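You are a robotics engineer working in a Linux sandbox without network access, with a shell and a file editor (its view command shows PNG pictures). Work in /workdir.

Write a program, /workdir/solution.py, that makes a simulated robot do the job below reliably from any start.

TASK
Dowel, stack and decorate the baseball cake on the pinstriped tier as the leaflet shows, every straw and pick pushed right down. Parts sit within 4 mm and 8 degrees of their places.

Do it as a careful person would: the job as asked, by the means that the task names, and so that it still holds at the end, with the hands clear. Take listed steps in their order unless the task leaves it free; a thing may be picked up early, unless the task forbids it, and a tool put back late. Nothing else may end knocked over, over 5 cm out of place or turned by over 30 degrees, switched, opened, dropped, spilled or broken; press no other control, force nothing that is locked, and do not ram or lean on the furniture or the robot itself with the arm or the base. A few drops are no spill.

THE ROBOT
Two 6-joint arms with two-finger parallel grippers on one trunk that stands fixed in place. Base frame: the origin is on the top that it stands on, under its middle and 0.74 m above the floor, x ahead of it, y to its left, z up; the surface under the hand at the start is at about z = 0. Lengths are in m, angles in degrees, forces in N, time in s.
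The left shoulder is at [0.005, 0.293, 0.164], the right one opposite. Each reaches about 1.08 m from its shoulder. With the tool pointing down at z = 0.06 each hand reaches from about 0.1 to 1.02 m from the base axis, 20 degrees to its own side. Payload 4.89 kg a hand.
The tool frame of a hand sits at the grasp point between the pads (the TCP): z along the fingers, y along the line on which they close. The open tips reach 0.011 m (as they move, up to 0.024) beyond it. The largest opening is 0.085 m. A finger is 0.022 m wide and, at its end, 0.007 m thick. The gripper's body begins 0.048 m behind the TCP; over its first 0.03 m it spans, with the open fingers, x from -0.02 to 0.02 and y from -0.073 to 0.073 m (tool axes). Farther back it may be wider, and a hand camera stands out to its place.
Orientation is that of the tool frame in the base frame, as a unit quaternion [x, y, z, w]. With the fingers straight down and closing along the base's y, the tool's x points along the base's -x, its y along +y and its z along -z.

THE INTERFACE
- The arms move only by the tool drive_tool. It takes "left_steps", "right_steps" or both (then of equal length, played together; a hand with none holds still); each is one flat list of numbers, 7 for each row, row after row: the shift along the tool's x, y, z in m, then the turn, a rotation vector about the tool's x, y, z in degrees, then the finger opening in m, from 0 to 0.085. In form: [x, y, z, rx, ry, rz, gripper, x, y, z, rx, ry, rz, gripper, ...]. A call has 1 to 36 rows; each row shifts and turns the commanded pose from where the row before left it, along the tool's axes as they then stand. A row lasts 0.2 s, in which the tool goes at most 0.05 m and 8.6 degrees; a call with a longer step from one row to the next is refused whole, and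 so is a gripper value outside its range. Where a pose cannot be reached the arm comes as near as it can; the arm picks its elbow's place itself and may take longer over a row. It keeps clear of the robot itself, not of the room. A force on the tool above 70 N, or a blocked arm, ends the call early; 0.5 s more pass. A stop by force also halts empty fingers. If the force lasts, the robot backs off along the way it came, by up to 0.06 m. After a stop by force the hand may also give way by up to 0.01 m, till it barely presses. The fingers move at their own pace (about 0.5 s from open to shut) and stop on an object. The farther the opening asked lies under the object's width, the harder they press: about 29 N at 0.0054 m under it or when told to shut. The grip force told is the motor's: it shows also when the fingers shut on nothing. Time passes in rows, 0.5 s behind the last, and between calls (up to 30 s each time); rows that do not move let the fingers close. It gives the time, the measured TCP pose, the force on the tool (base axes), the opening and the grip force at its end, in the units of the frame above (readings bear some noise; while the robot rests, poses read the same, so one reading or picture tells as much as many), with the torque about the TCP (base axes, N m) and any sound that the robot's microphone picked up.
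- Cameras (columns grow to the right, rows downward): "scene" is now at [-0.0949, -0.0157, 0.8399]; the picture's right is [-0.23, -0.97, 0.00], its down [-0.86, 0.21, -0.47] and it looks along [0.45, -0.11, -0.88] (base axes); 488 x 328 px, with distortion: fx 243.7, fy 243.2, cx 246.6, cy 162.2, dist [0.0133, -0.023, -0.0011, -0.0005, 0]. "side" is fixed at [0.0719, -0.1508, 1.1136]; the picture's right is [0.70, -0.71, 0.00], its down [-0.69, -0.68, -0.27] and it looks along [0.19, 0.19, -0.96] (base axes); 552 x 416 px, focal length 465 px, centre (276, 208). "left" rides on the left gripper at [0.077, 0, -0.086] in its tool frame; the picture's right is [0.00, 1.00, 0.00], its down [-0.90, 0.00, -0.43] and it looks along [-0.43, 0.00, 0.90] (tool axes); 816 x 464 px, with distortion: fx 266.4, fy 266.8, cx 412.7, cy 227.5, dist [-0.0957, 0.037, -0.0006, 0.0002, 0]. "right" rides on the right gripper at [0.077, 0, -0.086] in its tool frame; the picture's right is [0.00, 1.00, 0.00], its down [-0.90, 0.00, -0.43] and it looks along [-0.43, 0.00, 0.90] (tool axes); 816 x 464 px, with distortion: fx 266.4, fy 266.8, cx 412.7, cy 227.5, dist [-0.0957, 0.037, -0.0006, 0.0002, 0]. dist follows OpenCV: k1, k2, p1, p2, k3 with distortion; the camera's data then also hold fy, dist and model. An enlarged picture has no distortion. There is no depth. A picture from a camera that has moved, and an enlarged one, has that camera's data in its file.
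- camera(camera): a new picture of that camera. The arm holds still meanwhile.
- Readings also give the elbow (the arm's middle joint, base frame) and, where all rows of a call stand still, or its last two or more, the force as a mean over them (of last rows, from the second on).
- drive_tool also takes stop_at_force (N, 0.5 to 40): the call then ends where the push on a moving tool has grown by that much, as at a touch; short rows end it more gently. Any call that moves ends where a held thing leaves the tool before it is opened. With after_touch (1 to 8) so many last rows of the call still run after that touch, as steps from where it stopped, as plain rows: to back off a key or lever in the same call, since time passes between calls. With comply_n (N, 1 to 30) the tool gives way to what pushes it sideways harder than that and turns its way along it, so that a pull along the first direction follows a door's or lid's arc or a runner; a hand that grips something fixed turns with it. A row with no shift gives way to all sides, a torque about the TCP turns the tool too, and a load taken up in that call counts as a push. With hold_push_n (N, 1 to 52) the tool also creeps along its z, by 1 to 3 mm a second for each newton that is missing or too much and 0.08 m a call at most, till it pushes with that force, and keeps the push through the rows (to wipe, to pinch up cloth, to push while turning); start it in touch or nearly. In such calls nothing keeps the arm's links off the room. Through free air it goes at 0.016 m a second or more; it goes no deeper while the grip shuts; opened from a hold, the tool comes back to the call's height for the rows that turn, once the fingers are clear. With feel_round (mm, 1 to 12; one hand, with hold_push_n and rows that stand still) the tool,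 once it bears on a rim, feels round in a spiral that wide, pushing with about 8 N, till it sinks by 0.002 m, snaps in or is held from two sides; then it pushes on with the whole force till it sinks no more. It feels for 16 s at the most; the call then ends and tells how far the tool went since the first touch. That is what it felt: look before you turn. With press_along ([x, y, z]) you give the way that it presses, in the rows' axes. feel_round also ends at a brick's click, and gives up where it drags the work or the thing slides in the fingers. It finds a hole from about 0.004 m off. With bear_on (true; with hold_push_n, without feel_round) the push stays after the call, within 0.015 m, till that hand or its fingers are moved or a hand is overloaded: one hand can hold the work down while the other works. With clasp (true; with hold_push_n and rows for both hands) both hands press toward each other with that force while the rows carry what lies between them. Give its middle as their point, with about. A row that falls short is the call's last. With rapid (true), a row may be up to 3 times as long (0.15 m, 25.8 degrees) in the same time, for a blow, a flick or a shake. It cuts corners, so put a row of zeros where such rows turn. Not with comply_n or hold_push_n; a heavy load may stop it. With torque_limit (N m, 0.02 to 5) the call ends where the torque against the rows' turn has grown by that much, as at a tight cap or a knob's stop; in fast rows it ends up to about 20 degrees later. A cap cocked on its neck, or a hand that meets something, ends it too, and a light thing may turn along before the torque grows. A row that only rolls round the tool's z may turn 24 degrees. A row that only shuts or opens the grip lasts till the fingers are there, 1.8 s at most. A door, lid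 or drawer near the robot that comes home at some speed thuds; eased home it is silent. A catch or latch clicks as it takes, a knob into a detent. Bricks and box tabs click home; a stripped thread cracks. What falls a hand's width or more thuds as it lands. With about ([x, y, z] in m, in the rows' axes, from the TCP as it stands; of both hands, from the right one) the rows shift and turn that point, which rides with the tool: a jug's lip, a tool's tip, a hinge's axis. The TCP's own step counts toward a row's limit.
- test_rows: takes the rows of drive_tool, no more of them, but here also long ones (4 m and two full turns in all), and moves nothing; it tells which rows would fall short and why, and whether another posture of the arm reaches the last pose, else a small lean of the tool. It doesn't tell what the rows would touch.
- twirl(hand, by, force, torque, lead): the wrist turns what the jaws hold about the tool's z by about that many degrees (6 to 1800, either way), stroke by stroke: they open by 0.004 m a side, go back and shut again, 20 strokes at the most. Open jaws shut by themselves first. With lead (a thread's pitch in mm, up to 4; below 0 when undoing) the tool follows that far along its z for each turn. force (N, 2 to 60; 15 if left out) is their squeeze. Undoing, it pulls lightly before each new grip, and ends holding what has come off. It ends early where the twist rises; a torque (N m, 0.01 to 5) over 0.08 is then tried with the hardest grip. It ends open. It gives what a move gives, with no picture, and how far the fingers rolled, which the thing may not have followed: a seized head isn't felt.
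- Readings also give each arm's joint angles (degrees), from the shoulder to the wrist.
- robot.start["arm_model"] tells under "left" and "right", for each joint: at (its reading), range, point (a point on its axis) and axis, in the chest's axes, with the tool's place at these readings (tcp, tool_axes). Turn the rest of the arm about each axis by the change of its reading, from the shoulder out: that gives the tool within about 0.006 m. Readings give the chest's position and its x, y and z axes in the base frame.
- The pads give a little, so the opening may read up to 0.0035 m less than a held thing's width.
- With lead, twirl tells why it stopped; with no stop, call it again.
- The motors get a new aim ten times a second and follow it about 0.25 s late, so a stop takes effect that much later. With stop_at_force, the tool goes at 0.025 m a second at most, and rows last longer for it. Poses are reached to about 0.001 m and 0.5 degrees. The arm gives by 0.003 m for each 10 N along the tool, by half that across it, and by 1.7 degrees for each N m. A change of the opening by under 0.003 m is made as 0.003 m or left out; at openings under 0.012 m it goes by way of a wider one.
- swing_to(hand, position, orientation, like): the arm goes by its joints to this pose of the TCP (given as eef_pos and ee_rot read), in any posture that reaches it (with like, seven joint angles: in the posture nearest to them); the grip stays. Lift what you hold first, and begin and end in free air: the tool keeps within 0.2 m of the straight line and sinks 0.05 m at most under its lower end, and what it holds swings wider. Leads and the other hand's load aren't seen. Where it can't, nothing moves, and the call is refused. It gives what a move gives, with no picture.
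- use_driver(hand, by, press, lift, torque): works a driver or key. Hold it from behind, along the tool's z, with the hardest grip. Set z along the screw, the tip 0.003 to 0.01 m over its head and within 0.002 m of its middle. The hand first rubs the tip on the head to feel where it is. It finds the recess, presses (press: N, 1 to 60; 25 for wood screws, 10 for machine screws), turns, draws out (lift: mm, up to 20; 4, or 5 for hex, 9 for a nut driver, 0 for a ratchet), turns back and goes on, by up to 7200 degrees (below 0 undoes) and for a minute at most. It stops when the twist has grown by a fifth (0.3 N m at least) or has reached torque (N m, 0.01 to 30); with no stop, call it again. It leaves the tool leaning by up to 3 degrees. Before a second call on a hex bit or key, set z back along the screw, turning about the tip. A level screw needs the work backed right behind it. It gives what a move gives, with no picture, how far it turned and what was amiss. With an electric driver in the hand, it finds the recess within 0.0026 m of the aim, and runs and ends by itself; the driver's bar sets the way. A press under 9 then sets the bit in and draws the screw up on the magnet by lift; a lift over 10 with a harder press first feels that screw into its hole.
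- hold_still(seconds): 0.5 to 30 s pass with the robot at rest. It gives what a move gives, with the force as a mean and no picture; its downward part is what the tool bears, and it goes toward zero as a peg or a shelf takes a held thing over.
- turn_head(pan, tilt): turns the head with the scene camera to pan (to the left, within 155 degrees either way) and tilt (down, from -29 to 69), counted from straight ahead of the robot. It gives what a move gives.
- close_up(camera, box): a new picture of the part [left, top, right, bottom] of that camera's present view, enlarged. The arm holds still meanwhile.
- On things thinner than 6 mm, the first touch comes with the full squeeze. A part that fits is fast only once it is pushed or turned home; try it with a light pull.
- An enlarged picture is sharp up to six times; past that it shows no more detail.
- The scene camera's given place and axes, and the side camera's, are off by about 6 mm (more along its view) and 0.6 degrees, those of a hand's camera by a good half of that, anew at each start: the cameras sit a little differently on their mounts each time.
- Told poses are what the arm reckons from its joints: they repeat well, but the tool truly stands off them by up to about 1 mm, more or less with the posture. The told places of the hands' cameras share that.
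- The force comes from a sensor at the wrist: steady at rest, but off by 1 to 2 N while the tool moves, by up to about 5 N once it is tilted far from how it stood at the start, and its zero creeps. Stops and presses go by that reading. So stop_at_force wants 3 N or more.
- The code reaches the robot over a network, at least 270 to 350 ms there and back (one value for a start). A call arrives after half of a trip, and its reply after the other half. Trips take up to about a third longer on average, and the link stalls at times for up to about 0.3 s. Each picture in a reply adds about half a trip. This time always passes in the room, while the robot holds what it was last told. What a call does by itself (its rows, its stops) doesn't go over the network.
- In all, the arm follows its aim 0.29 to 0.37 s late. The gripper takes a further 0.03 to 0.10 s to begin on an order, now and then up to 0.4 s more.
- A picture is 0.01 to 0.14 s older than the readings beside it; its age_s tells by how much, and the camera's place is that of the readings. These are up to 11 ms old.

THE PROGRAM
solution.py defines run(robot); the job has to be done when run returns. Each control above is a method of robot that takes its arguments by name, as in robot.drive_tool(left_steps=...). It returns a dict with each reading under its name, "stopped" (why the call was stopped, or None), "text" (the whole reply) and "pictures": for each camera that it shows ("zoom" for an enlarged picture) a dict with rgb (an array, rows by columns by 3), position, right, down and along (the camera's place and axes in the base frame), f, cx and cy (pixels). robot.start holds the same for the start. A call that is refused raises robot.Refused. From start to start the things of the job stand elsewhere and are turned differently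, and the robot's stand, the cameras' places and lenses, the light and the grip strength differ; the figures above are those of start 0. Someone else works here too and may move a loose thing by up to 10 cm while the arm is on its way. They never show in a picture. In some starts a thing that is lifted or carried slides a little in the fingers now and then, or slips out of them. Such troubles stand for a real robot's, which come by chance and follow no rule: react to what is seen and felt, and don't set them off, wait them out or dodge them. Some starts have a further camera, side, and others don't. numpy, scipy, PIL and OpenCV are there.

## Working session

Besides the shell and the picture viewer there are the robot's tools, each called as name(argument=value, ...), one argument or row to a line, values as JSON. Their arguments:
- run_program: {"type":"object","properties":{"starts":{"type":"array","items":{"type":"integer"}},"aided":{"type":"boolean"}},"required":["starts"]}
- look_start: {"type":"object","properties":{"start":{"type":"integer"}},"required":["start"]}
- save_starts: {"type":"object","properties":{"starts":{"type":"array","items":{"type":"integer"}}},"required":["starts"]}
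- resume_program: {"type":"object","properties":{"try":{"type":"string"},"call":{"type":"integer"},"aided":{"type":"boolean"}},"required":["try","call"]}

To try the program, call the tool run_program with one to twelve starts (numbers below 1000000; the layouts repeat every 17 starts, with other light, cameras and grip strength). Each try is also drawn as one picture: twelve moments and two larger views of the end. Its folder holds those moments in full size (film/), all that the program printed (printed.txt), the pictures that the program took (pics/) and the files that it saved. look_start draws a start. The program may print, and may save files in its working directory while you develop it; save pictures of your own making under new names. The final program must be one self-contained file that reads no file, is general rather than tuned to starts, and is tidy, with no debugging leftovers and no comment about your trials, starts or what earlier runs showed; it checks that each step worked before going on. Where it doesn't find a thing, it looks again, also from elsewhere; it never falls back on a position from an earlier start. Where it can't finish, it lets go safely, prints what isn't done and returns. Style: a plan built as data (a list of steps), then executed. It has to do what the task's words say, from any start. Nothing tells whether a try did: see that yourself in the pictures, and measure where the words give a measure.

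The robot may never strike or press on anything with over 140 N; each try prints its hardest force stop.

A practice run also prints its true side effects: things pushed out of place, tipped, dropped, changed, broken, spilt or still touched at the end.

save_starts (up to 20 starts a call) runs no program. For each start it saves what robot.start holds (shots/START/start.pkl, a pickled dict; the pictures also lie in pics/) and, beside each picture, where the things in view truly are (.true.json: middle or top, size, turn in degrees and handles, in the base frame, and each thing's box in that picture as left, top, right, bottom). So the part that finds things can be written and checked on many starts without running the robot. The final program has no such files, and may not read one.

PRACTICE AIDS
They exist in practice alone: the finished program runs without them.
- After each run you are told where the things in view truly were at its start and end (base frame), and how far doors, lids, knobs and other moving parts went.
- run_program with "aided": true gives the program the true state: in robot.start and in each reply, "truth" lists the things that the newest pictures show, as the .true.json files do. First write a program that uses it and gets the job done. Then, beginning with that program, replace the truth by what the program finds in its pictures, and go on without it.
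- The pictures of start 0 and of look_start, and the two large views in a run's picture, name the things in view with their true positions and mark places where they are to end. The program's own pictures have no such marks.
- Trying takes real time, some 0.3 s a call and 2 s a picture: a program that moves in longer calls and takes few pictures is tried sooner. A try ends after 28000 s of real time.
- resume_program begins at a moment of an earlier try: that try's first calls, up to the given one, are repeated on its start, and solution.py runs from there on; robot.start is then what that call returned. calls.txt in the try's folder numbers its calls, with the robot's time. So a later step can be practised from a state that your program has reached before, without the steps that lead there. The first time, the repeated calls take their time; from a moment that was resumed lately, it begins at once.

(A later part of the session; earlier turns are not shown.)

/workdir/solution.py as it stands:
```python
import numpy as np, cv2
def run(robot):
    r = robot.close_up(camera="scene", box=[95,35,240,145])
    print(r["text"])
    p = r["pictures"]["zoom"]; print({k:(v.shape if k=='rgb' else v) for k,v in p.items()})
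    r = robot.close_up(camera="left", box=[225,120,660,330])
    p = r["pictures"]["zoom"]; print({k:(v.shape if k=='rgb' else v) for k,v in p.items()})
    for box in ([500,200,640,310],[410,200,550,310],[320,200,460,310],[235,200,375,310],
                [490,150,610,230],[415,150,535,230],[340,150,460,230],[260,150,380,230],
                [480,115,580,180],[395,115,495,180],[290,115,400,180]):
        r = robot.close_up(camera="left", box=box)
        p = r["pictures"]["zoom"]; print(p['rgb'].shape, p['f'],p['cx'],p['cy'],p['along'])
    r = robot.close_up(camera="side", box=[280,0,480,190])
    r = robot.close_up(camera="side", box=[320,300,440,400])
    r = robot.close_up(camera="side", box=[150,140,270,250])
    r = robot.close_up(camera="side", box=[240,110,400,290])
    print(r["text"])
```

```bash
cd /workdir; ls -R runs/002_start0; cat runs/002_start0/calls.txt | head -30; head -c 1500 runs/002_start0/printed.txt
```

```text
runs/002_start0:
calls.txt
film
film.png
pics
printed.txt
solution.py

runs/002_start0/film:
00_0s.png
01_0s.png
02_0s.png
03_5s.png
04_5s.png
05_5s.png
06_5s.png
07_5s.png
08_5s.png
09_7s.png
10_7s.png
11_7s.png

runs/002_start0/pics:
000_left.json
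000_left.png
000_right.json
000_right.png
000_scene.json
000_scene.png
000_side.json
000_side.png
001_zoom.json
001_zoom.png
002_zoom.json
002_zoom.png
003_zoom.json
003_zoom.png
004_zoom.json
004_zoom.png
005_zoom.json
005_zoom.png
006_zoom.json
006_zoom.png
007_zoom.json
007_zoom.png
008_zoom.json
008_zoom.png
009_zoom.json
009_zoom.png
010_zoom.json
010_zoom.png
011_zoom.json
011_zoom.png
012_zoom.json
012_zoom.png
013_zoom.json
013_zoom.png
015_zoom.json
015_zoom.png
016_zoom.json
016_zoom.png
017_zoom.json
017_zoom.png
018_zoom.json
018_zoom.png
1 0.2 s close_up
2 0.6 s close_up
3 1.1 s close_up
4 1.5 s close_up
5 1.9 s close_up
6 2.3 s close_up
7 2.7 s close_up
8 3.2 s close_up
9 3.6 s close_up
10 4.0 s close_up
11 4.4 s close_up
12 4.8 s close_up
13 5.3 s close_up
14 5.7 s close_up
15 6.1 s close_up
16 6.5 s close_up
17 6.9 s close_up
2.97 times; it has an f, cx and cy of its own
{'position': array([-0.0949, -0.0156,  0.8399]), 'right': array([-0.233 , -0.9725,  0.    ]), 'down': array([-0.8599,  0.206 , -0.467 ]), 'along': array([ 0.4542, -0.1088, -0.8842]), 'f': 724.6, 'cx': 478.8, 'cy': 378.1, 'age_s': 0.044, 'rgb': (327, 488, 3)}
{'position': array([0.4809, 0.0563, 0.4471]), 'right': array([-1.4e-03,  1.0e+00,  7.0e-04]), 'down': array([9.019e-01, 9.000e-04, 4.321e-01]), 'along': array([ 0.4321,  0.0013, -0.9019]), 'f': 471.5, 'cx': 349.7, 'cy': 233.7, 'age_s': 0.042, 'rgb': (459, 816, 3)}
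(459, 816, 3) 1050.2 -240.8 113.9 [ 0.432   0.0014 -0.9019]
(459, 816, 3) 1079.4 126.4 113.9 [ 0.432   0.0016 -0.9019]
(459, 816, 3) 1093.6 503.8 113.8 [ 0.432   0.0016 -0.9019]
(459, 816, 3) 1064.5 854.9 113.9 [ 0.432   0.0016 -0.9019]
(459, 816, 3) 1457.6 -372.1 443.8 [ 0.432   0.0015 -0.9019]
(459, 816, 3) 1492.7 50.0 444.6 [ 0.432   0.0015 -0.9019]
(459, 816, 3) 1509.0 481.4 444.4 [ 0.432   0.0016 -0.9019]
(459, 816, 3) 1476.7 937.2 444.2 [ 0.432   0.0015 -0.9019]
(459, 816, 3) 1753.8 -391.6 773.5 [ 0.432   0.0016 -0.9019]
(459, 816, 3) 1812.6 182.4 782.7 [ 0.432   0.0016 -0.9019]
(459, 816, 3) 1784.0 875.8 777.6 [ 0.432   0.0015 -0.9019]
2.31 times; it has an f, cx and cy of its own
```

View /workdir/runs/002_start0/film.png

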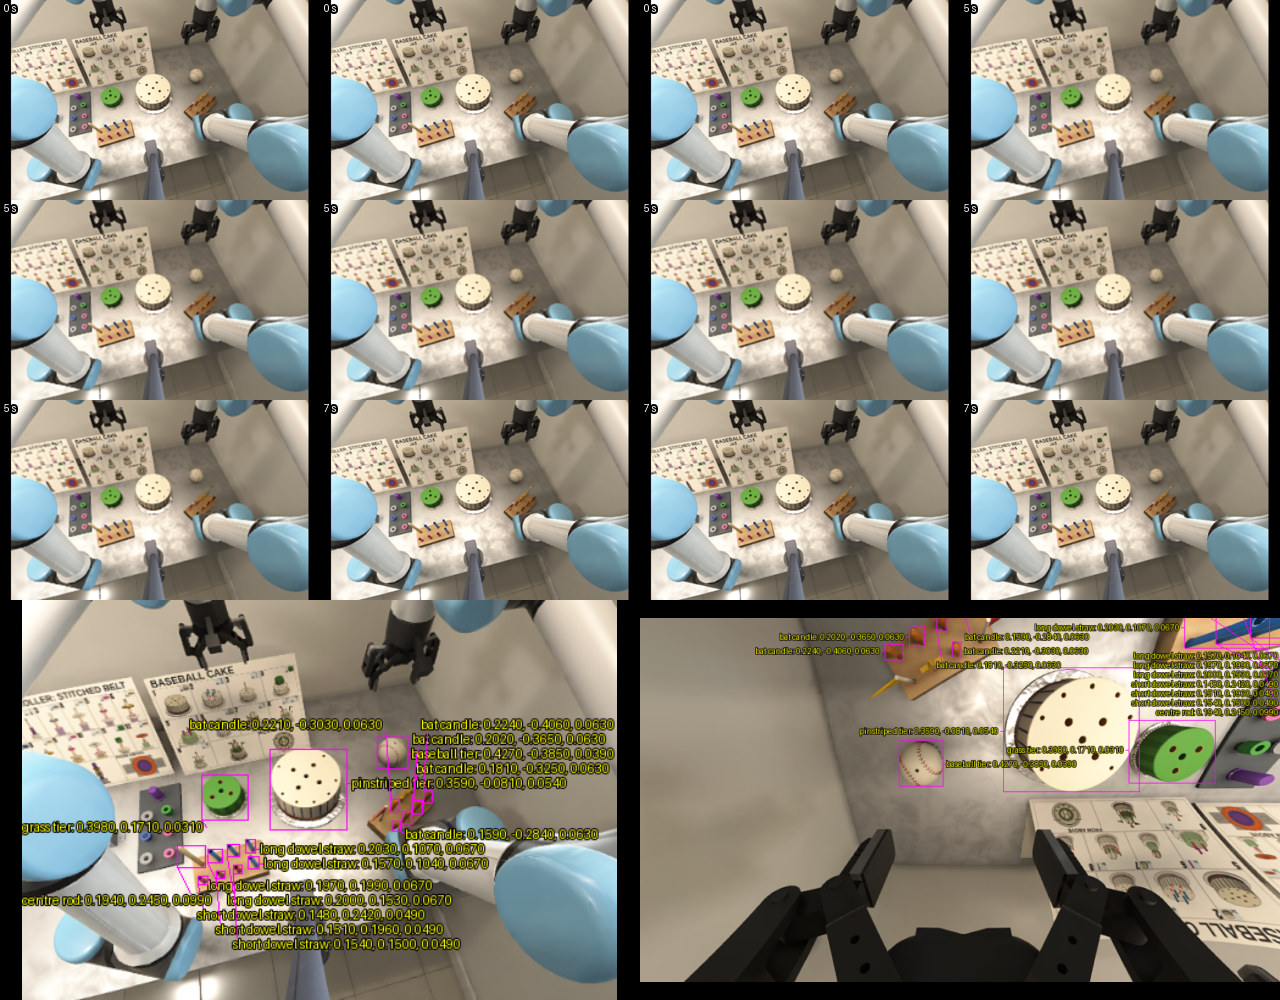

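```bash
cd /workdir; python3 -c "
import cv2,numpy as np
L=lambda i:cv2.imread(f'runs/002_start0/pics/{i:03d}_zoom.png')[::-1,::-1]
cv2.imwrite('v/a.png',np.vstack([np.hstack([L(3),L(4)]),np.hstack([L(5),L(6)])]))
cv2.imwrite('v/b.png',np.vstack([np.hstack([L(7),L(8)]),np.hstack([L(9),L(10)])]))
cv2.imwrite('v/c.png',np.vstack([np.hstack([L(11),L(12)]),np.hstack([L(13),L(2)])]))
L=lambda i:cv2.imread(f'runs/002_start0/pics/{i:03d}_zoom.png')
cv2.imwrite('v/d.png',np.vstack([np.hstack([L(15),L(16)]),np.hstack([L(17),L(18)])]))
"
```

```text
(no output)
```

View /workdir/v/a.png

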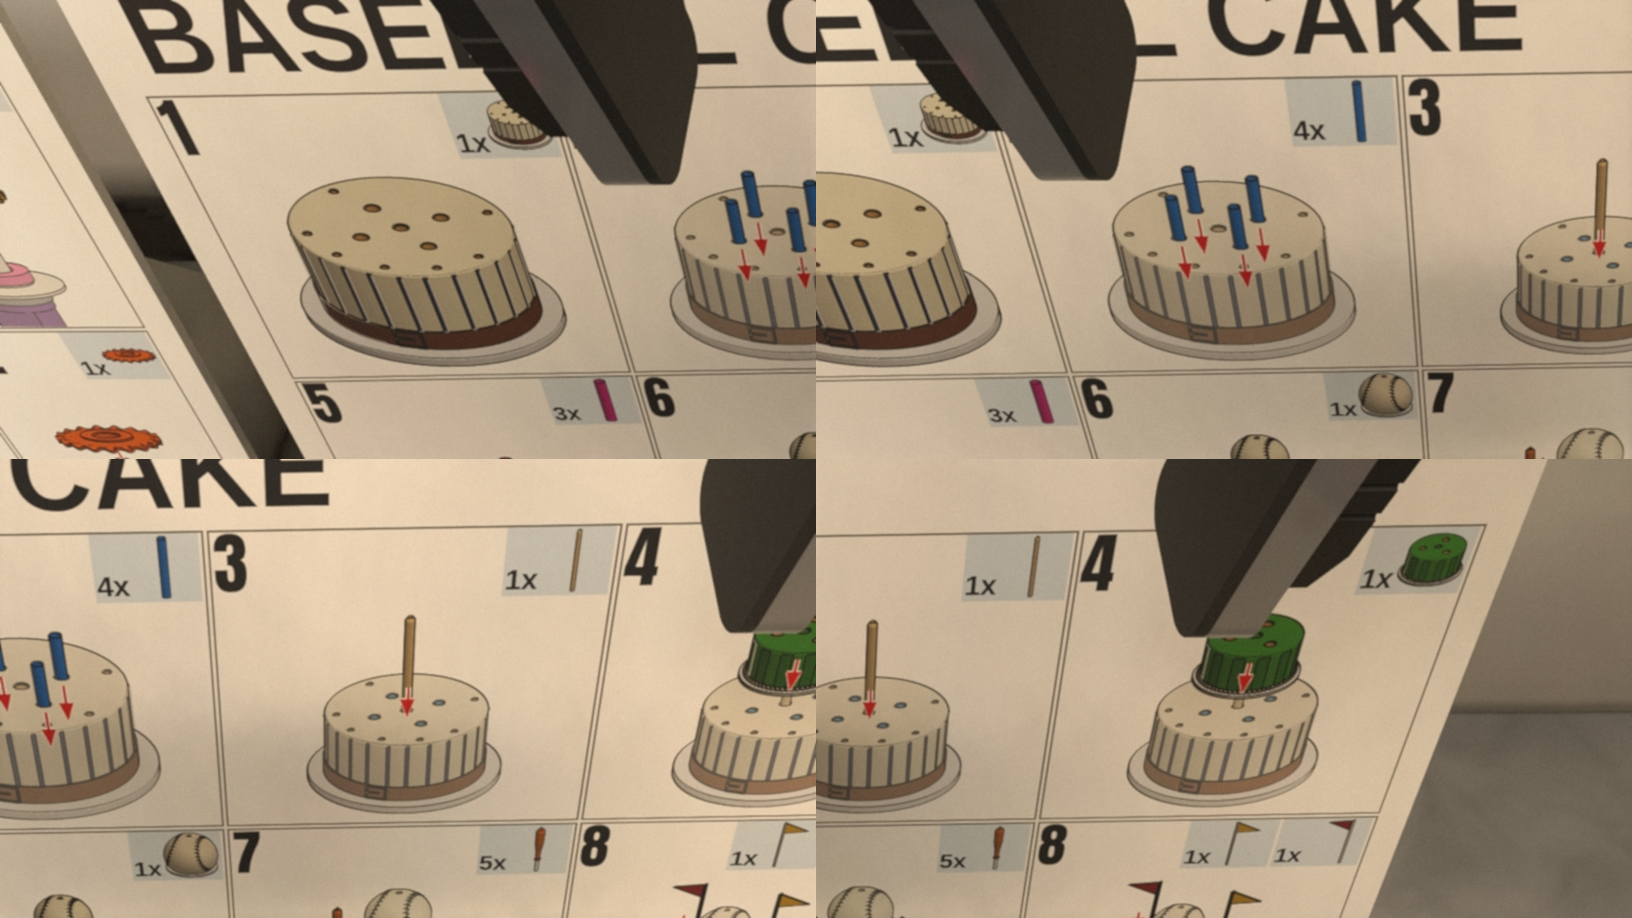

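View /workdir/v/b.png

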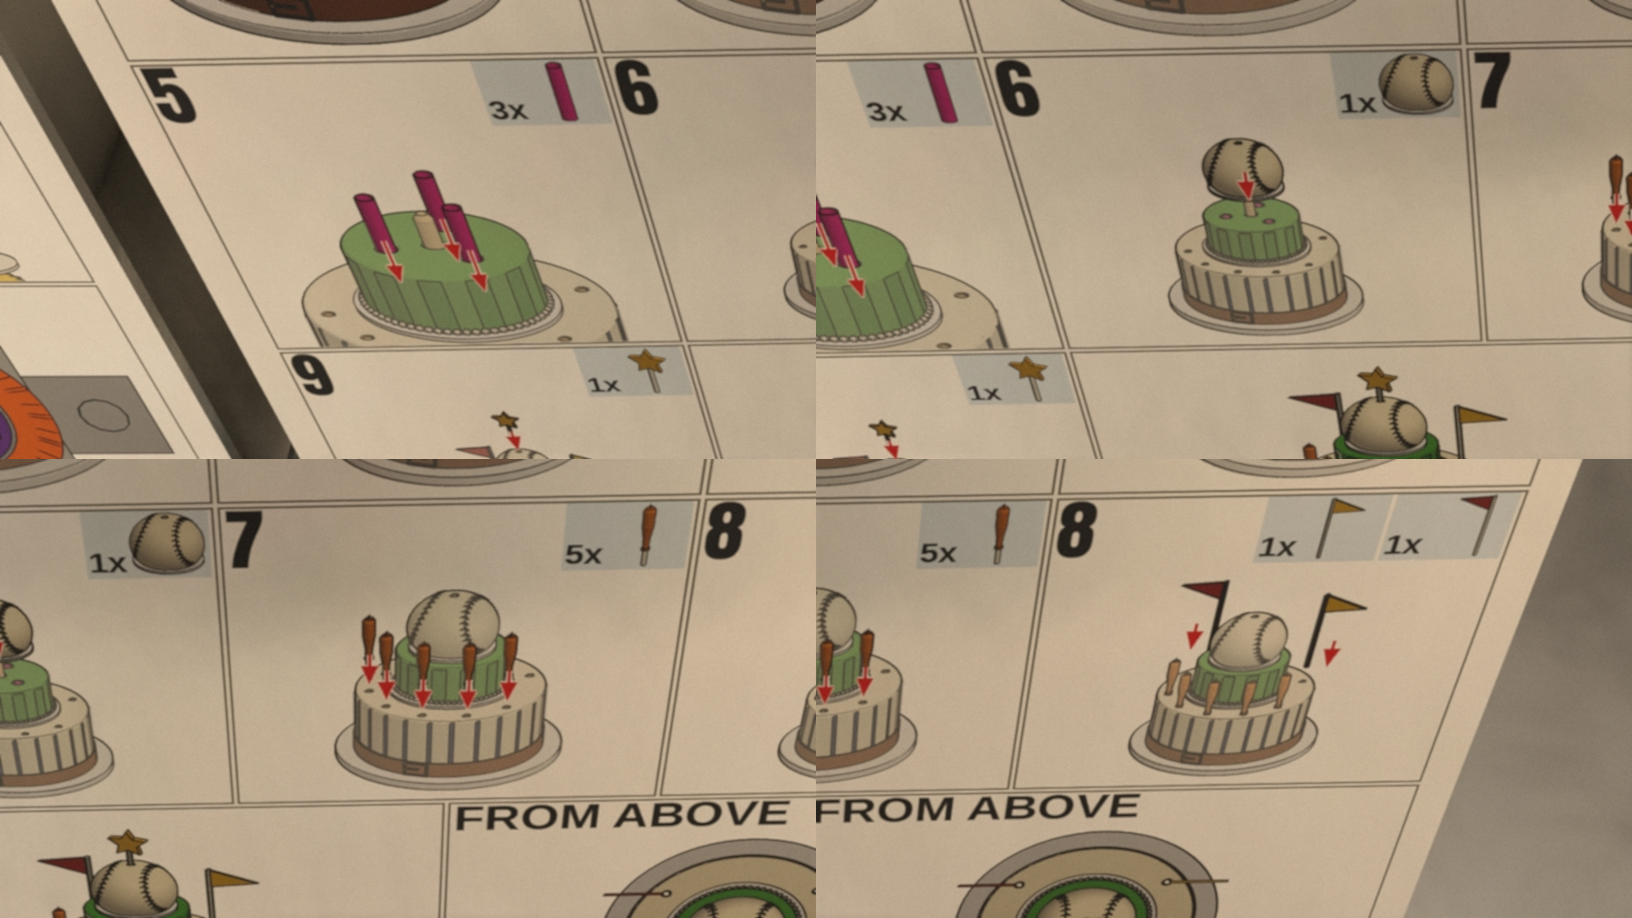

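View /workdir/v/c.png

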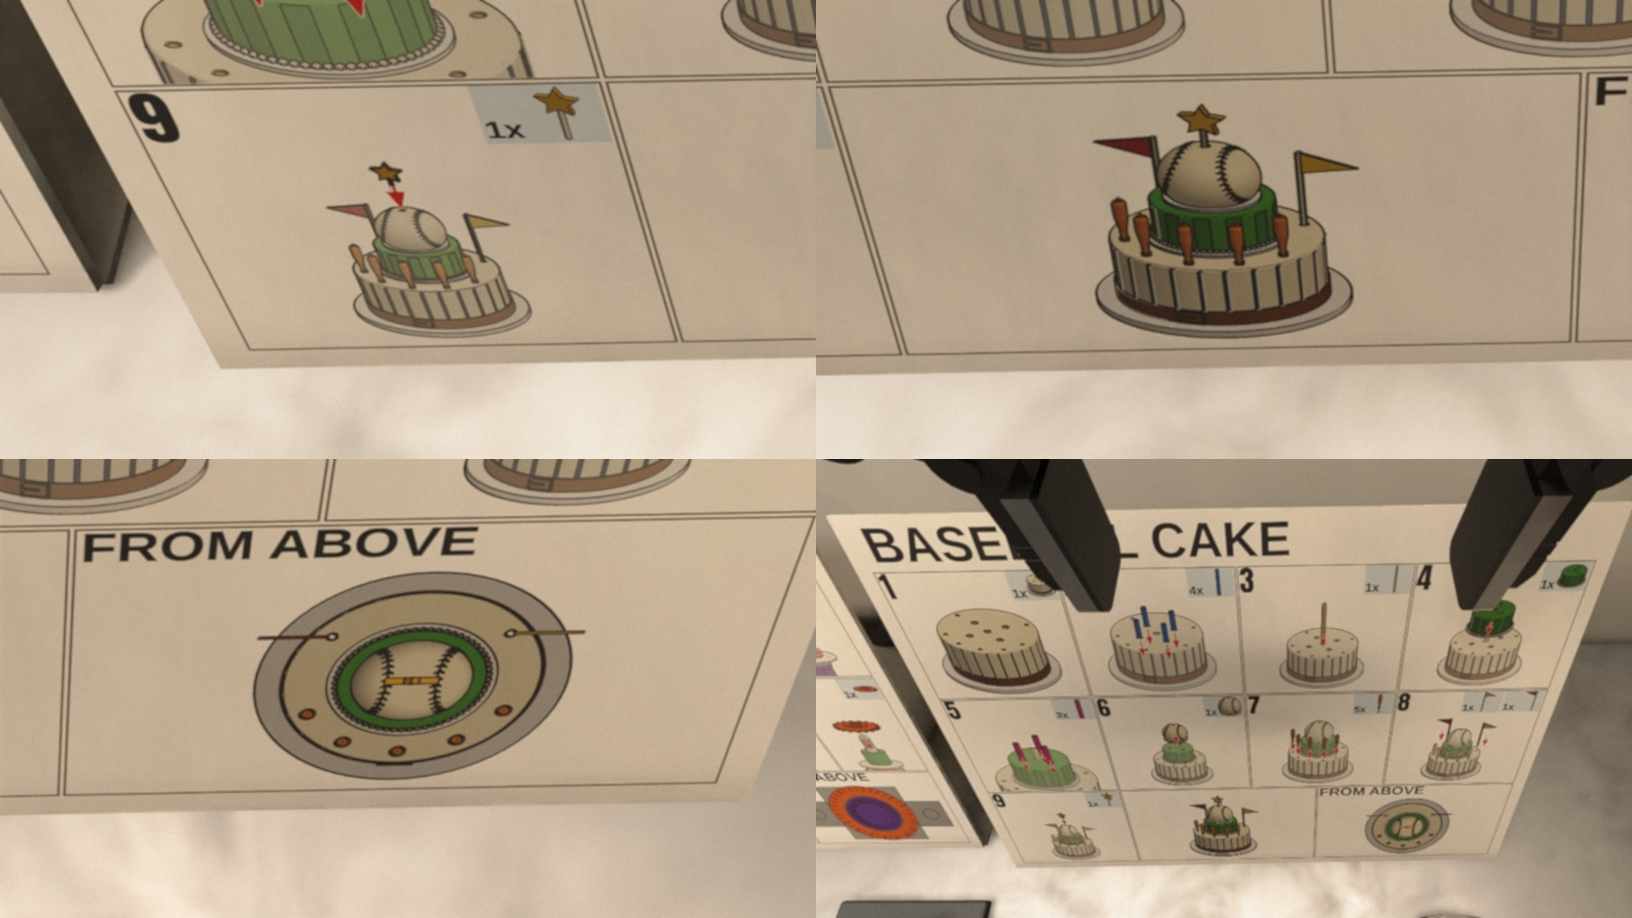

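View /workdir/v/d.png

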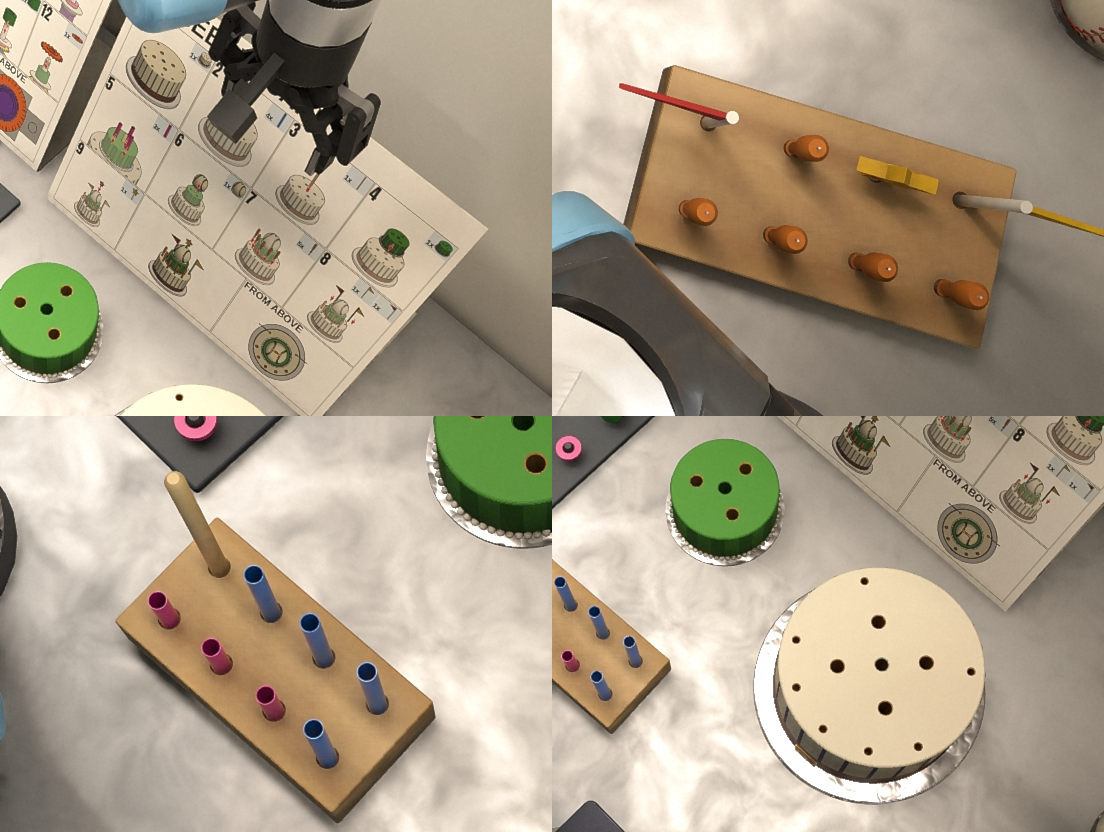

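look_start(
  start=6,
)

```text
time_s: 0.0
left_eef_pos: [0.537, 0.1633, 0.3729]
left_ee_rot: [0.0, 1.0, 0.0, 0.001]
left_wrist_force: [0.0, 0.0, 0.0]
left_wrist_torque: [0.0, 0.0, 0.0]
left_grip_width: 0.0851
left_grasp_force: 0.0
left_joint angles: [14.0, 4.5, 0.0, 81.5, 86.1, 90.1, 14.0]
left_elbow: [0.0909, 0.4052, 0.588]
right_eef_pos: [0.487, -0.2784, 0.362]
right_ee_rot: [0.0, 1.0, 0.0, 0.0]
right_wrist_force: [0.0, 0.0, 0.0]
right_wrist_torque: [0.0, 0.0, 0.0]
right_grip_width: 0.0851
right_grasp_force: 0.1
right_joint angles: [1.0, -8.4, 0.0, 95.6, 87.2, 90.0, 1.0]
right_elbow: [-0.0021, -0.414, 0.584]
chest position: [0.0002, -0.0001, 0.164]
chest axes: [[1.0, 0.0, 0.0], [0.0, 1.0, 0.0], [0.0, 0.0, 1.0]]
head pan, tilt: [-8.1, 59.9]
pictures: runs/003_start6/pics/000_scene.png, runs/003_start6/pics/000_right.png, runs/003_start6/pics/000_left.png, runs/003_start6/pics/000_side.png
```

look_start(
  start=4,
)

```text
time_s: 0.0
left_eef_pos: [0.5531, -0.0928, 0.2853]
left_ee_rot: [0.0, 1.0, 0.0, 0.0]
left_wrist_force: [0.0, 0.0, 0.0]
left_wrist_torque: [0.0, 0.0, 0.0]
left_grip_width: 0.0853
left_grasp_force: 0.1
left_joint angles: [35.3, 29.1, 0.0, 62.0, 91.1, 90.0, 35.2]
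left_elbow: [0.2251, 0.2948, 0.5349]
right_eef_pos: [0.4514, -0.4968, 0.386]
right_ee_rot: [0.0, 1.0, 0.0, 0.0]
right_wrist_force: [0.0, 0.0, 0.0]
right_wrist_torque: [0.0, 0.0, 0.0]
right_grip_width: 0.0853
right_grasp_force: 0.1
right_joint angles: [-30.8, -15.4, 0.0, 97.5, 82.1, 90.0, -30.8]
right_elbow: [-0.0331, -0.3559, 0.5741]
chest position: [-0.0, 0.0002, 0.164]
chest axes: [[1.0, 0.0004, 0.0], [-0.0004, 1.0, 0.0], [0.0, 0.0, 1.0]]
head pan, tilt: [-54.9, 49.3]
pictures: runs/004_start4/pics/000_scene.png, runs/004_start4/pics/000_right.png, runs/004_start4/pics/000_left.png, runs/004_start4/pics/000_side.png
```

```bash
cd /workdir; python3 -c "
import pickle,numpy as np,cv2,json
for cam,name in (('side','sides'),):
  ims=[]
  for s in [3,4,6,8,10,12]:
    d=pickle.load(open(f'shots/{s}/start.pkl','rb'))
    im=d['pictures'][cam]['rgb'].copy()
    cv2.putText(im,str(s),(5,25),0,0.8,(255,0,0),2)
    ims.append(im)
    print(d['pictures'][cam]['position'])
  g=np.vstack([np.hstack(ims[i*3:i*3+3]) for i in range(2)])
  cv2.imwrite(f'v/{name}.png',g[:,:,::-1])
"; grep -A22 '^4 ' v/list.txt; cat shots/4/pics/000_right.true.json
```

```text
[ 0.0392 -0.058   1.1123]
[ 0.1967 -0.5639  1.4986]
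[ 0.0526 -0.124   1.0675]
[-0.1072 -0.3492  1.0966]
[ 0.0443 -0.0123  1.1122]
[-0.2362 -0.3656  1.4668]
4 ['scene', 'right', 'left', 'side'] [0.5531, -0.0928, 0.2853] [0.4514, -0.4968, 0.386] [-54.9, 49.3] [-0.1131 -0.0666  0.8566] [-0.0, 0.0002, 0.164]
     baseball tier [0.369, -0.666, 0.039] [0.094, 0.094, 0.078] -27.0 [0.0, 0.078]
     bat candle [0.231, -0.702, 0.063] [0.013, 0.013, 0.086] 86.0 [0.02, 0.106]
     cake leaflet [0.622, -0.275, 0.133] [0.42, 0.193, 0.265] -90.0 [0.0, 0.265]
     centre rod [0.306, -0.093, 0.099] [0.012, 0.012, 0.187] 90.0 [0.005, 0.192]
     grass tier [0.431, -0.18, 0.031] [0.132, 0.132, 0.062] -86.0 [0.0, 0.062]
     long dowel straw [0.26, -0.231, 0.067] [0.012, 0.012, 0.094] 90.0 [0.02, 0.115]
     long dowel straw [0.306, -0.231, 0.067] [0.012, 0.012, 0.094] 90.0 [0.02, 0.115]
     long dowel straw [0.306, -0.185, 0.067] [0.012, 0.012, 0.094] 90.0 [0.02, 0.115]
     long dowel straw [0.306, -0.139, 0.067] [0.012, 0.012, 0.094] 90.0 [0.02, 0.115]
     pennant [0.222, -0.822, 0.072] [0.059, 0.006, 0.135] -94.0 [0.003, 0.14]
     pennant [0.237, -0.628, 0.072] [0.059, 0.006, 0.135] 86.0 [0.003, 0.14]
     pinstriped tier [0.315, -0.429, 0.054] [0.244, 0.244, 0.107] -94.0 [0.0, 0.107]
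     short dowel straw [0.26, -0.185, 0.049] [0.012, 0.012, 0.058] 90.0 [0.02, 0.078]
     short dowel straw [0.26, -0.139, 0.049] [0.012, 0.012, 0.058] 90.0 [0.02, 0.078]
     short dowel straw [0.26, -0.093, 0.049] [0.012, 0.012, 0.058] 90.0 [0.02, 0.078]
     star topper [0.227, -0.748, 0.061] [0.042, 0.008, 0.082] -94.0 [0.02, 0.102]
5 ['scene', 'right', 'left', 'side'] [0.6022, 0.1525, 0.2961] [0.3734, -0.2933, 0.2973] [-11.2, 62.8] [-0.0952 -0.0128  0.8391] [-0.0, -0.0001, 0.164]
     baseball tier [0.404, -0.3, 0.039] [0.094, 0.094, 0.078] -174.0 [0.0, 0.078]
     bat candle [0.153, -0.308, 0.063] [0.013, 0.013, 0.086] 115.0 [0.02, 0.106]
     bat candle [0.173, -0.349, 0.063] [0.013, 0.013, 0.086] 115.0 [0.02, 0.106]
     bat candle [0.193, -0.391, 0.063] [0.013, 0.013, 0.086] 115.0 [0.02, 0.106]
     bat candle [0.212, -0.433, 0.063] [0.013, 0.013, 0.086] 115.0 [0.02, 0.106]
{"time_s": 0.0, "things": [{"name": "pinstriped tier", "centre": [0.315, -0.429, 0.054], "size": [0.244, 0.244, 0.107], "yaw": -94.0, "tilt": 0, "foot_top_z": [0.0, 0.107], "box": [378, -40, 562, 143]}, {"name": "grass tier", "centre": [0.431, -0.18, 0.031], "size": [0.132, 0.132, 0.062], "yaw": -86.0, "tilt": 0, "foot_top_z": [0.0, 0.062], "box": [557, 96, 659, 182]}, {"name": "baseball tier", "centre": [0.369, -0.666, 0.039], "size": [0.094, 0.094, 0.078], "yaw": -27.0, "tilt": 0, "foot_top_z": [0.0, 0.078], "box": [268, 61, 339, 130]}, {"name": "long dowel straw", "centre": [0.26, -0.231, 0.067], "size": [0.012, 0.012, 0.094], "yaw": 90.0, "tilt": 0, "foot_top_z": [0.02, 0.115], "box": [608, -28, 677, 16]}, {"name": "long dowel straw", "centre": [0.306, -0.139, 0.067], "size": [0.012, 0.012, 0.094], "yaw": 90.0, "tilt": 0, "foot_top_z": [0.02, 0.115], "box": [662, 24, 745, 57]}, {"name":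 "long dowel straw", "centre": [0.306, -0.185, 0.067], "size": [0.012, 0.012, 0.094], "yaw": 90.0, "tilt": 0, "foot_top_z": [0.02, 0.115], "box": [630, 29, 696, 57]}, {"name": "long dowel straw", "centre": [0.306, -0.231, 0.067], "size": [0.012, 0.012, 0.094], "yaw": 90.0, "tilt": 0, "foot_top_z": [0.02, 0.115], "box": [598, 31, 653, 57]}, {"name": "short dowel straw", "centre": [0.26, -0.093, 0.049], "size": [0.012, 0.012, 0.058], "yaw": 90.0, "tilt": 0, "foot_top_z": [0.02, 0.078], "box": [720, -28, 787, 9]}, {"name": "short dowel straw", "centre": [0.26, -0.139, 0.049], "size": [0.012, 0.012, 0.058], "yaw": 90.0, "tilt": 0, "foot_top_z": [0.02, 0.078], "box": [680, -19, 733, 14]}, {"name": "short dowel straw", "centre": [0.26, -0.185, 0.049], "size": [0.012, 0.012, 0.058], "yaw": 90.0, "tilt": 0, "foot_top_z": [0.02, 0.078], "box": [643, -13, 685, 16]}, {"name": "centre rod", "centre": [0.306, -0.093, 0.099], "size": [0.012, 0.012, 0.187], "yaw": 90.0, "tilt": 0, "foot_top_z": [0.005, 0.192], "box": [697, -73, 1059, 56]}, {"name": "bat candle", "centre": [0.231, -0.702, 0.063], "size": [0.013, 0.013, 0.086], "yaw": 86.0, "tilt": 0, "foot_top_z": [0.02, 0.106], "box": [222, -41, 259, -16]}, {"name": "pennant", "centre": [0.237, -0.628, 0.072], "size": [0.059, 0.006, 0.135], "yaw": 86.0, "tilt": 2, "foot_top_z": [0.003, 0.14], "box": [269, -39, 295, -12]}, {"name": "pennant", "centre": [0.222, -0.822, 0.072], "size": [0.059, 0.006, 0.135], "yaw": -94.0, "tilt": 2, "foot_top_z": [0.003, 0.14], "box": [150, -47, 184, -26]}, {"name": "star topper", "centre": [0.227, -0.748, 0.061], "size": [0.042, 0.008, 0.082], "yaw": -94.0, "tilt": 0, "foot_top_z": [0.02, 0.102], "box": [176, -44, 223, -20]}, {"name": "cake leaflet", "centre": [0.622, -0.275, 0.133], "size": [0.42, 0.193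, 0.265], "yaw": -90.0, "tilt": 0, "foot_top_z": [0.0, 0.265], "box": [419, 190, 778, 380]}]}
```

View /workdir/v/sides.png

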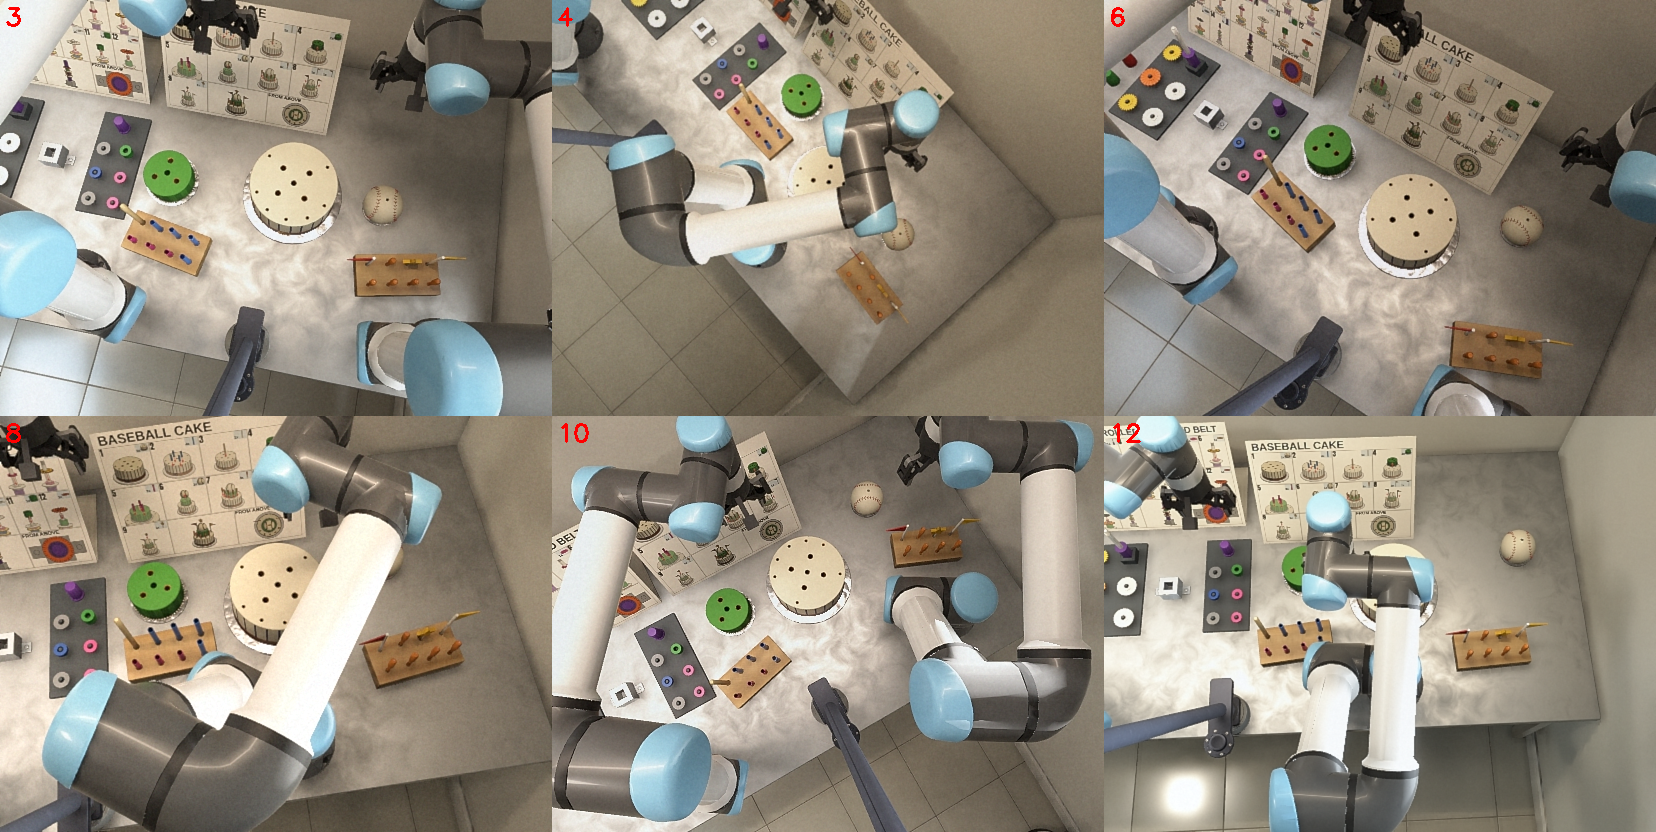

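```bash
cd /workdir; cat > lib0.py <<'E'
import numpy as np, cv2, time, pickle
from scipy.spatial.transform import Rotation as Rot
np.set_printoptions(precision=4, suppress=True, linewidth=160)
A = np.array
def Rz(d): return Rot.from_euler('z', d, degrees=True).as_matrix()
def Ry(d): return Rot.from_euler('y', d, degrees=True).as_matrix()
def Rx(d): return Rot.from_euler('x', d, degrees=True).as_matrix()
DOWN = np.diag([-1., 1., -1.])
def down(yaw=0, tilt=0): return Rz(yaw) @ DOWN @ Ry(tilt)
class B:
    def __init__(s, robot):
        s.r = robot; s.last = dict(robot.start); s.open = {h: min(0.085, max(0,s.last[h+'_grip_width'])) for h in ('left','right')}
        s.truth = robot.start.get('truth'); s.n=0
    def pose(s, h): return A(s.last[h+'_eef_pos']), Rot.from_quat(s.last[h+'_ee_rot']).as_matrix()
    def rows(s, h, p, R, op, n, start=None):
        p0, R0 = start or s.pose(h)
        rv = Rot.from_matrix(R0.T @ R).as_rotvec(); out = []; Rk = R0
        for k in range(n):
            out += list(Rk.T @ (p - p0) / n) + list(np.degrees(rv) / n) + [op]
            Rk = Rk @ Rot.from_rotvec(rv / n).as_matrix()
        return [float(v) for v in out]
    def call(s, name, **k):
        t=time.time(); r = getattr(s.r, name)(**k); s.dt=time.time()-t
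        s.last.update(r)
        if r.get('truth'): s.truth = r['truth']
        return r
    def show(s, h, tag=''):
        l = s.last; p, R = s.pose(h)
        print(f"{tag} t={l['time_s']} dt={s.dt:.1f} {h} p={p} z={R[:,2]} F={l[h+'_wrist_force']} T={l[h+'_wrist_torque']} w={l[h+'_grip_width']} g={l[h+'_grasp_force']} stop={l['stopped']}")
    def move(s, goals, step=0.04, tag='', tail=0, **k):
        n = 1
        for h,(p,R,op) in goals.items():
            p0,R0 = s.pose(h)
            n = max(n, int(np.ceil(np.linalg.norm(A(p)-p0)/step)), int(np.ceil(np.degrees(Rot.from_matrix(R0.T@R).magnitude())/8)))
        for h,(p,R,op) in goals.items():
            if op is not None: s.open[h]=op
            k[h+'_steps'] = s.rows(h, A(p,float), R, s.open[h], n) + [0,0,0,0,0,0,s.open[h]]*tail
        r = s.call('drive_tool', **k)
        for h in goals: s.show(h, tag)
        return r
    def go(s, h, p=None, R=None, op=None, d=None, **k):
        p0,R0 = s.pose(h)
        p = p0 if p is None else A(p,float)
        if d is not None: p = p + A(d)
        return s.move({h:(p, R0 if R is None else R, op)}, **k)
    def things(s, name): 
        t = s.truth['things'] if isinstance(s.truth, dict) else s.truth
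        return [x for x in t if x['name']==name]
    def zoom_at(s, h, X, half, name):
        p,R = s.pose(h); c = s.r.start['pictures'][h]
        o = p + R@A([0.077,0,-0.086]); M = A([R@A([0,1,0.]), R@A([-0.902,0,-0.432]), R@A([-0.432,0,0.902])])
        q = M@(A(X)-o); x,y = q[:2]/q[2]; r2=x*x+y*y; k=1+c['dist'][0]*r2+c['dist'][1]*r2*r2
        u,v = c['cx']+c['f']*x*k, c['cy']+c['fy']*y*k
        box=[max(0,u-half*1.77),max(0,v-half),min(816,u+half*1.77),min(464,v+half)]
        r = s.call('close_up', camera=h, box=[int(b) for b in box]); pic=r['pictures']['zoom']
        pickle.dump(dict(pic=pic,p=p,R=R,truth=s.truth), open(name+'.pkl','wb'))
        cv2.imwrite(name+'.png', pic['rgb'][:,:,::-1])
        return pic
E
cat > e1.py <<'E'
def run(robot):
    b = B(robot)
    print(robot.start['truth'])
    r = b.go('left', [0.23,0.17,0.26], down(0))
    print(r['text']); print(list(r), list(r['pictures']))
    b.zoom_at('left',[0.18,0.15,0.09],90,'straws')
    r = b.go('left', [0.39,-0.081,0.2], down(0))
    b.zoom_at('left',[0.359,-0.081,0.107],150,'cake')
    b.zoom_at('left',[0.359,-0.081,0.107],39,'cakehole')
    b.zoom_at('left',[0.359-0.085,-0.081,0.107],39,'cakehole2')
    r = b.go('left', [0.43,0.171,0.15], down(0))
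    b.zoom_at('left',[0.398,0.171,0.062],90,'grass')
    r = b.go('left', [0.37,0.2,0.3], down(0))
    r = b.go('right', [0.46,-0.385,0.16], down(0))
    b.zoom_at('right',[0.427,-0.385,0.05],80,'ball')
    r = b.go('right', [0.52,-0.385,0.13], down(0,40))
    b.zoom_at('right',[0.427,-0.385,0.05],100,'ball2')
    b.zoom_at('right',[0.2,-0.33,0.07],80,'picks')
    r = b.go('right', [0.36,-0.31,0.2], down(0,40))
    b.zoom_at('right',[0.2,-0.33,0.07],100,'picks2')
    r = b.call('camera',camera='right')
    print(r['text'], r.get('truth'))
E
cat lib0.py e1.py > solution.py
```

```text
(no output)
```

run_program(
  starts=[0],
  aided=true,
)

```text
start 0: the program ran to its end; ended at 20 s after 17 calls; force stops 0; side effects: none; picture: runs/005_start0/film.png
truly, at the start (base frame, m): pinstriped tier middle [0.359, -0.081, 0.054], turned -88.0 degrees; grass tier middle [0.398, 0.171, 0.031], turned -90.0 degrees; baseball tier middle [0.427, -0.385, 0.039], turned -58.0 degrees; long dowel straw middle [0.157, 0.104, 0.067], turned 93.0 degrees; long dowel straw middle [0.197, 0.199, 0.067], turned 93.0 degrees; long dowel straw middle [0.2, 0.153, 0.067], turned 93.0 degrees; long dowel straw middle [0.203, 0.107, 0.067], turned 93.0 degrees; short dowel straw middle [0.148, 0.242, 0.049], turned 93.0 degrees; short dowel straw middle [0.151, 0.196, 0.049], turned 93.0 degrees; short dowel straw middle [0.154, 0.15, 0.049], turned 93.0 degrees; centre rod middle [0.194, 0.245, 0.099], turned 93.0 degrees; bat candle middle [0.159, -0.284, 0.063], turned 118.0 degrees; bat candle middle [0.181, -0.325, 0.063], turned 118.0 degrees; bat candle middle [0.202, -0.365, 0.063], turned 118.0 degrees; bat candle middle [0.224, -0.406, 0.063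], turned 118.0 degrees; bat candle middle [0.221, -0.303, 0.063], turned 118.0 degrees
truly, at the end (base frame, m): pinstriped tier middle [0.359, -0.081, 0.054], turned -88.0 degrees; grass tier middle [0.398, 0.171, 0.031], turned -90.0 degrees; baseball tier middle [0.427, -0.385, 0.039], turned -58.0 degrees; long dowel straw middle [0.157, 0.104, 0.067], turned 93.0 degrees; long dowel straw middle [0.197, 0.199, 0.067], turned 93.0 degrees; long dowel straw middle [0.2, 0.153, 0.067], turned 93.0 degrees; long dowel straw middle [0.203, 0.107, 0.067], turned 93.0 degrees; short dowel straw middle [0.148, 0.242, 0.049], turned 93.0 degrees; short dowel straw middle [0.151, 0.196, 0.049], turned 93.0 degrees; short dowel straw middle [0.154, 0.15, 0.049], turned 93.0 degrees; centre rod middle [0.194, 0.245, 0.099], turned 93.0 degrees; bat candle middle [0.161, -0.284, 0.063], turned 118.0 degrees; bat candle middle [0.181, -0.325, 0.063], turned 118.0 degrees; bat candle middle [0.202, -0.365, 0.063], turned 118.0 degrees; bat candle middle [0.224, -0.406, 0.063], turned 118.0 degrees; bat candle middle [0.221, -0.303, 0.063], turned 118.0 degrees
0.31] w=0.0852 g=0.0 stop=None
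 t=19.3 dt=2.9 right p=[ 0.3596 -0.3102  0.2002] z=[-0.6446  0.0056 -0.7645] F=[0.9, -3.2, 0.5] T=[0.34, 0.01, -0.29] w=0.0852 g=0.1 stop=None
taken [{'name': 'pinstriped tier', 'centre': [0.359, -0.081, 0.054], 'size': [0.244, 0.244, 0.107], 'yaw': -88.0, 'tilt': 0, 'foot_top_z': [0.0, 0.107]}, {'name': 'grass tier', 'centre': [0.398, 0.171, 0.031], 'size': [0.132, 0.132, 0.062], 'yaw': -90.0, 'tilt': 0, 'foot_top_z': [0.0, 0.062]}, {'name': 'baseball tier', 'centre': [0.427, -0.385, 0.039], 'size': [0.094, 0.094, 0.078], 'yaw': -58.0, 'tilt': 0, 'foot_top_z': [0.0, 0.078]}, {'name': 'long dowel straw', 'centre': [0.157, 0.104, 0.067], 'size': [0.012, 0.012, 0.094], 'yaw': 93.0, 'tilt': 0, 'foot_top_z': [0.02, 0.115]}, {'name': 'long dowel straw', 'centre': [0.197, 0.199, 0.067], 'size': [0.012, 0.012, 0.094], 'yaw': 93.0, 'tilt': 0, 'foot_top_z': [0.02, 0.115]}, {'name': 'long dowel straw', 'centre': [0.2, 0.153, 0.067], 'size': [0.012, 0.012, 0.094], 'yaw': 93.0, 'tilt': 0, 'foot_top_z': [0.02, 0.115]}, {'name': 'long dowel straw', 'centre': [0.203, 0.107, 0.067], 'size': [0.012, 0.012, 0.094], 'yaw': 93.0, 'tilt': 0, 'foot_top_z': [0.02, 0.115]}, {'name': 'short dowel straw', 'centre': [0.148, 0.242, 0.049], 'size': [0.012, 0.012, 0.058], 'yaw': 93.0, 'tilt': 0, 'foot_top_z': [0.02, 0.078]}, {'name': 'short dowel straw', 'centre': [0.151, 0.196, 0.049], 'size': [0.012, 0.012, 0.058], 'yaw': 93.0, 'tilt': 0, 'foot_top_z': [0.02, 0.078]}, {'name': 'short dowel straw', 'centre': [0.154, 0.15, 0.049], 'size': [0.012, 0.012, 0.058], 'yaw': 93.0, 'tilt': 0, 'foot_top_z': [0.02, 0.078]}, {'name': 'centre rod', 'centre': [0.194, 0.245, 0.099], 'size': [0.012, 0.012, 0.187], 'yaw': 93.0, 'tilt': 0, 'foot_top_z': [0.005, 0.192]}, {'name': 'bat candle', 'centre': [0.161, -0.284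, 0.063], 'size': [0.013, 0.013, 0.086], 'yaw': 118.0, 'tilt': 3, 'foot_top_z': [0.02, 0.106]}, {'name': 'bat candle', 'centre': [0.181, -0.325, 0.063], 'size': [0.013, 0.013, 0.086], 'yaw': 118.0, 'tilt': 0, 'foot_top_z': [0.02, 0.106]}, {'name': 'bat candle', 'centre': [0.202, -0.365, 0.063], 'size': [0.013, 0.013, 0.086], 'yaw': 118.0, 'tilt': 0, 'foot_top_z': [0.02, 0.106]}, {'name': 'bat candle', 'centre': [0.224, -0.406, 0.063], 'size': [0.013, 0.013, 0.086], 'yaw': 118.0, 'tilt': 0, 'foot_top_z': [0.02, 0.106]}, {'name': 'bat candle', 'centre': [0.221, -0.303, 0.063], 'size': [0.013, 0.013, 0.086], 'yaw': 118.0, 'tilt': 0, 'foot_top_z': [0.02, 0.106]}]
```

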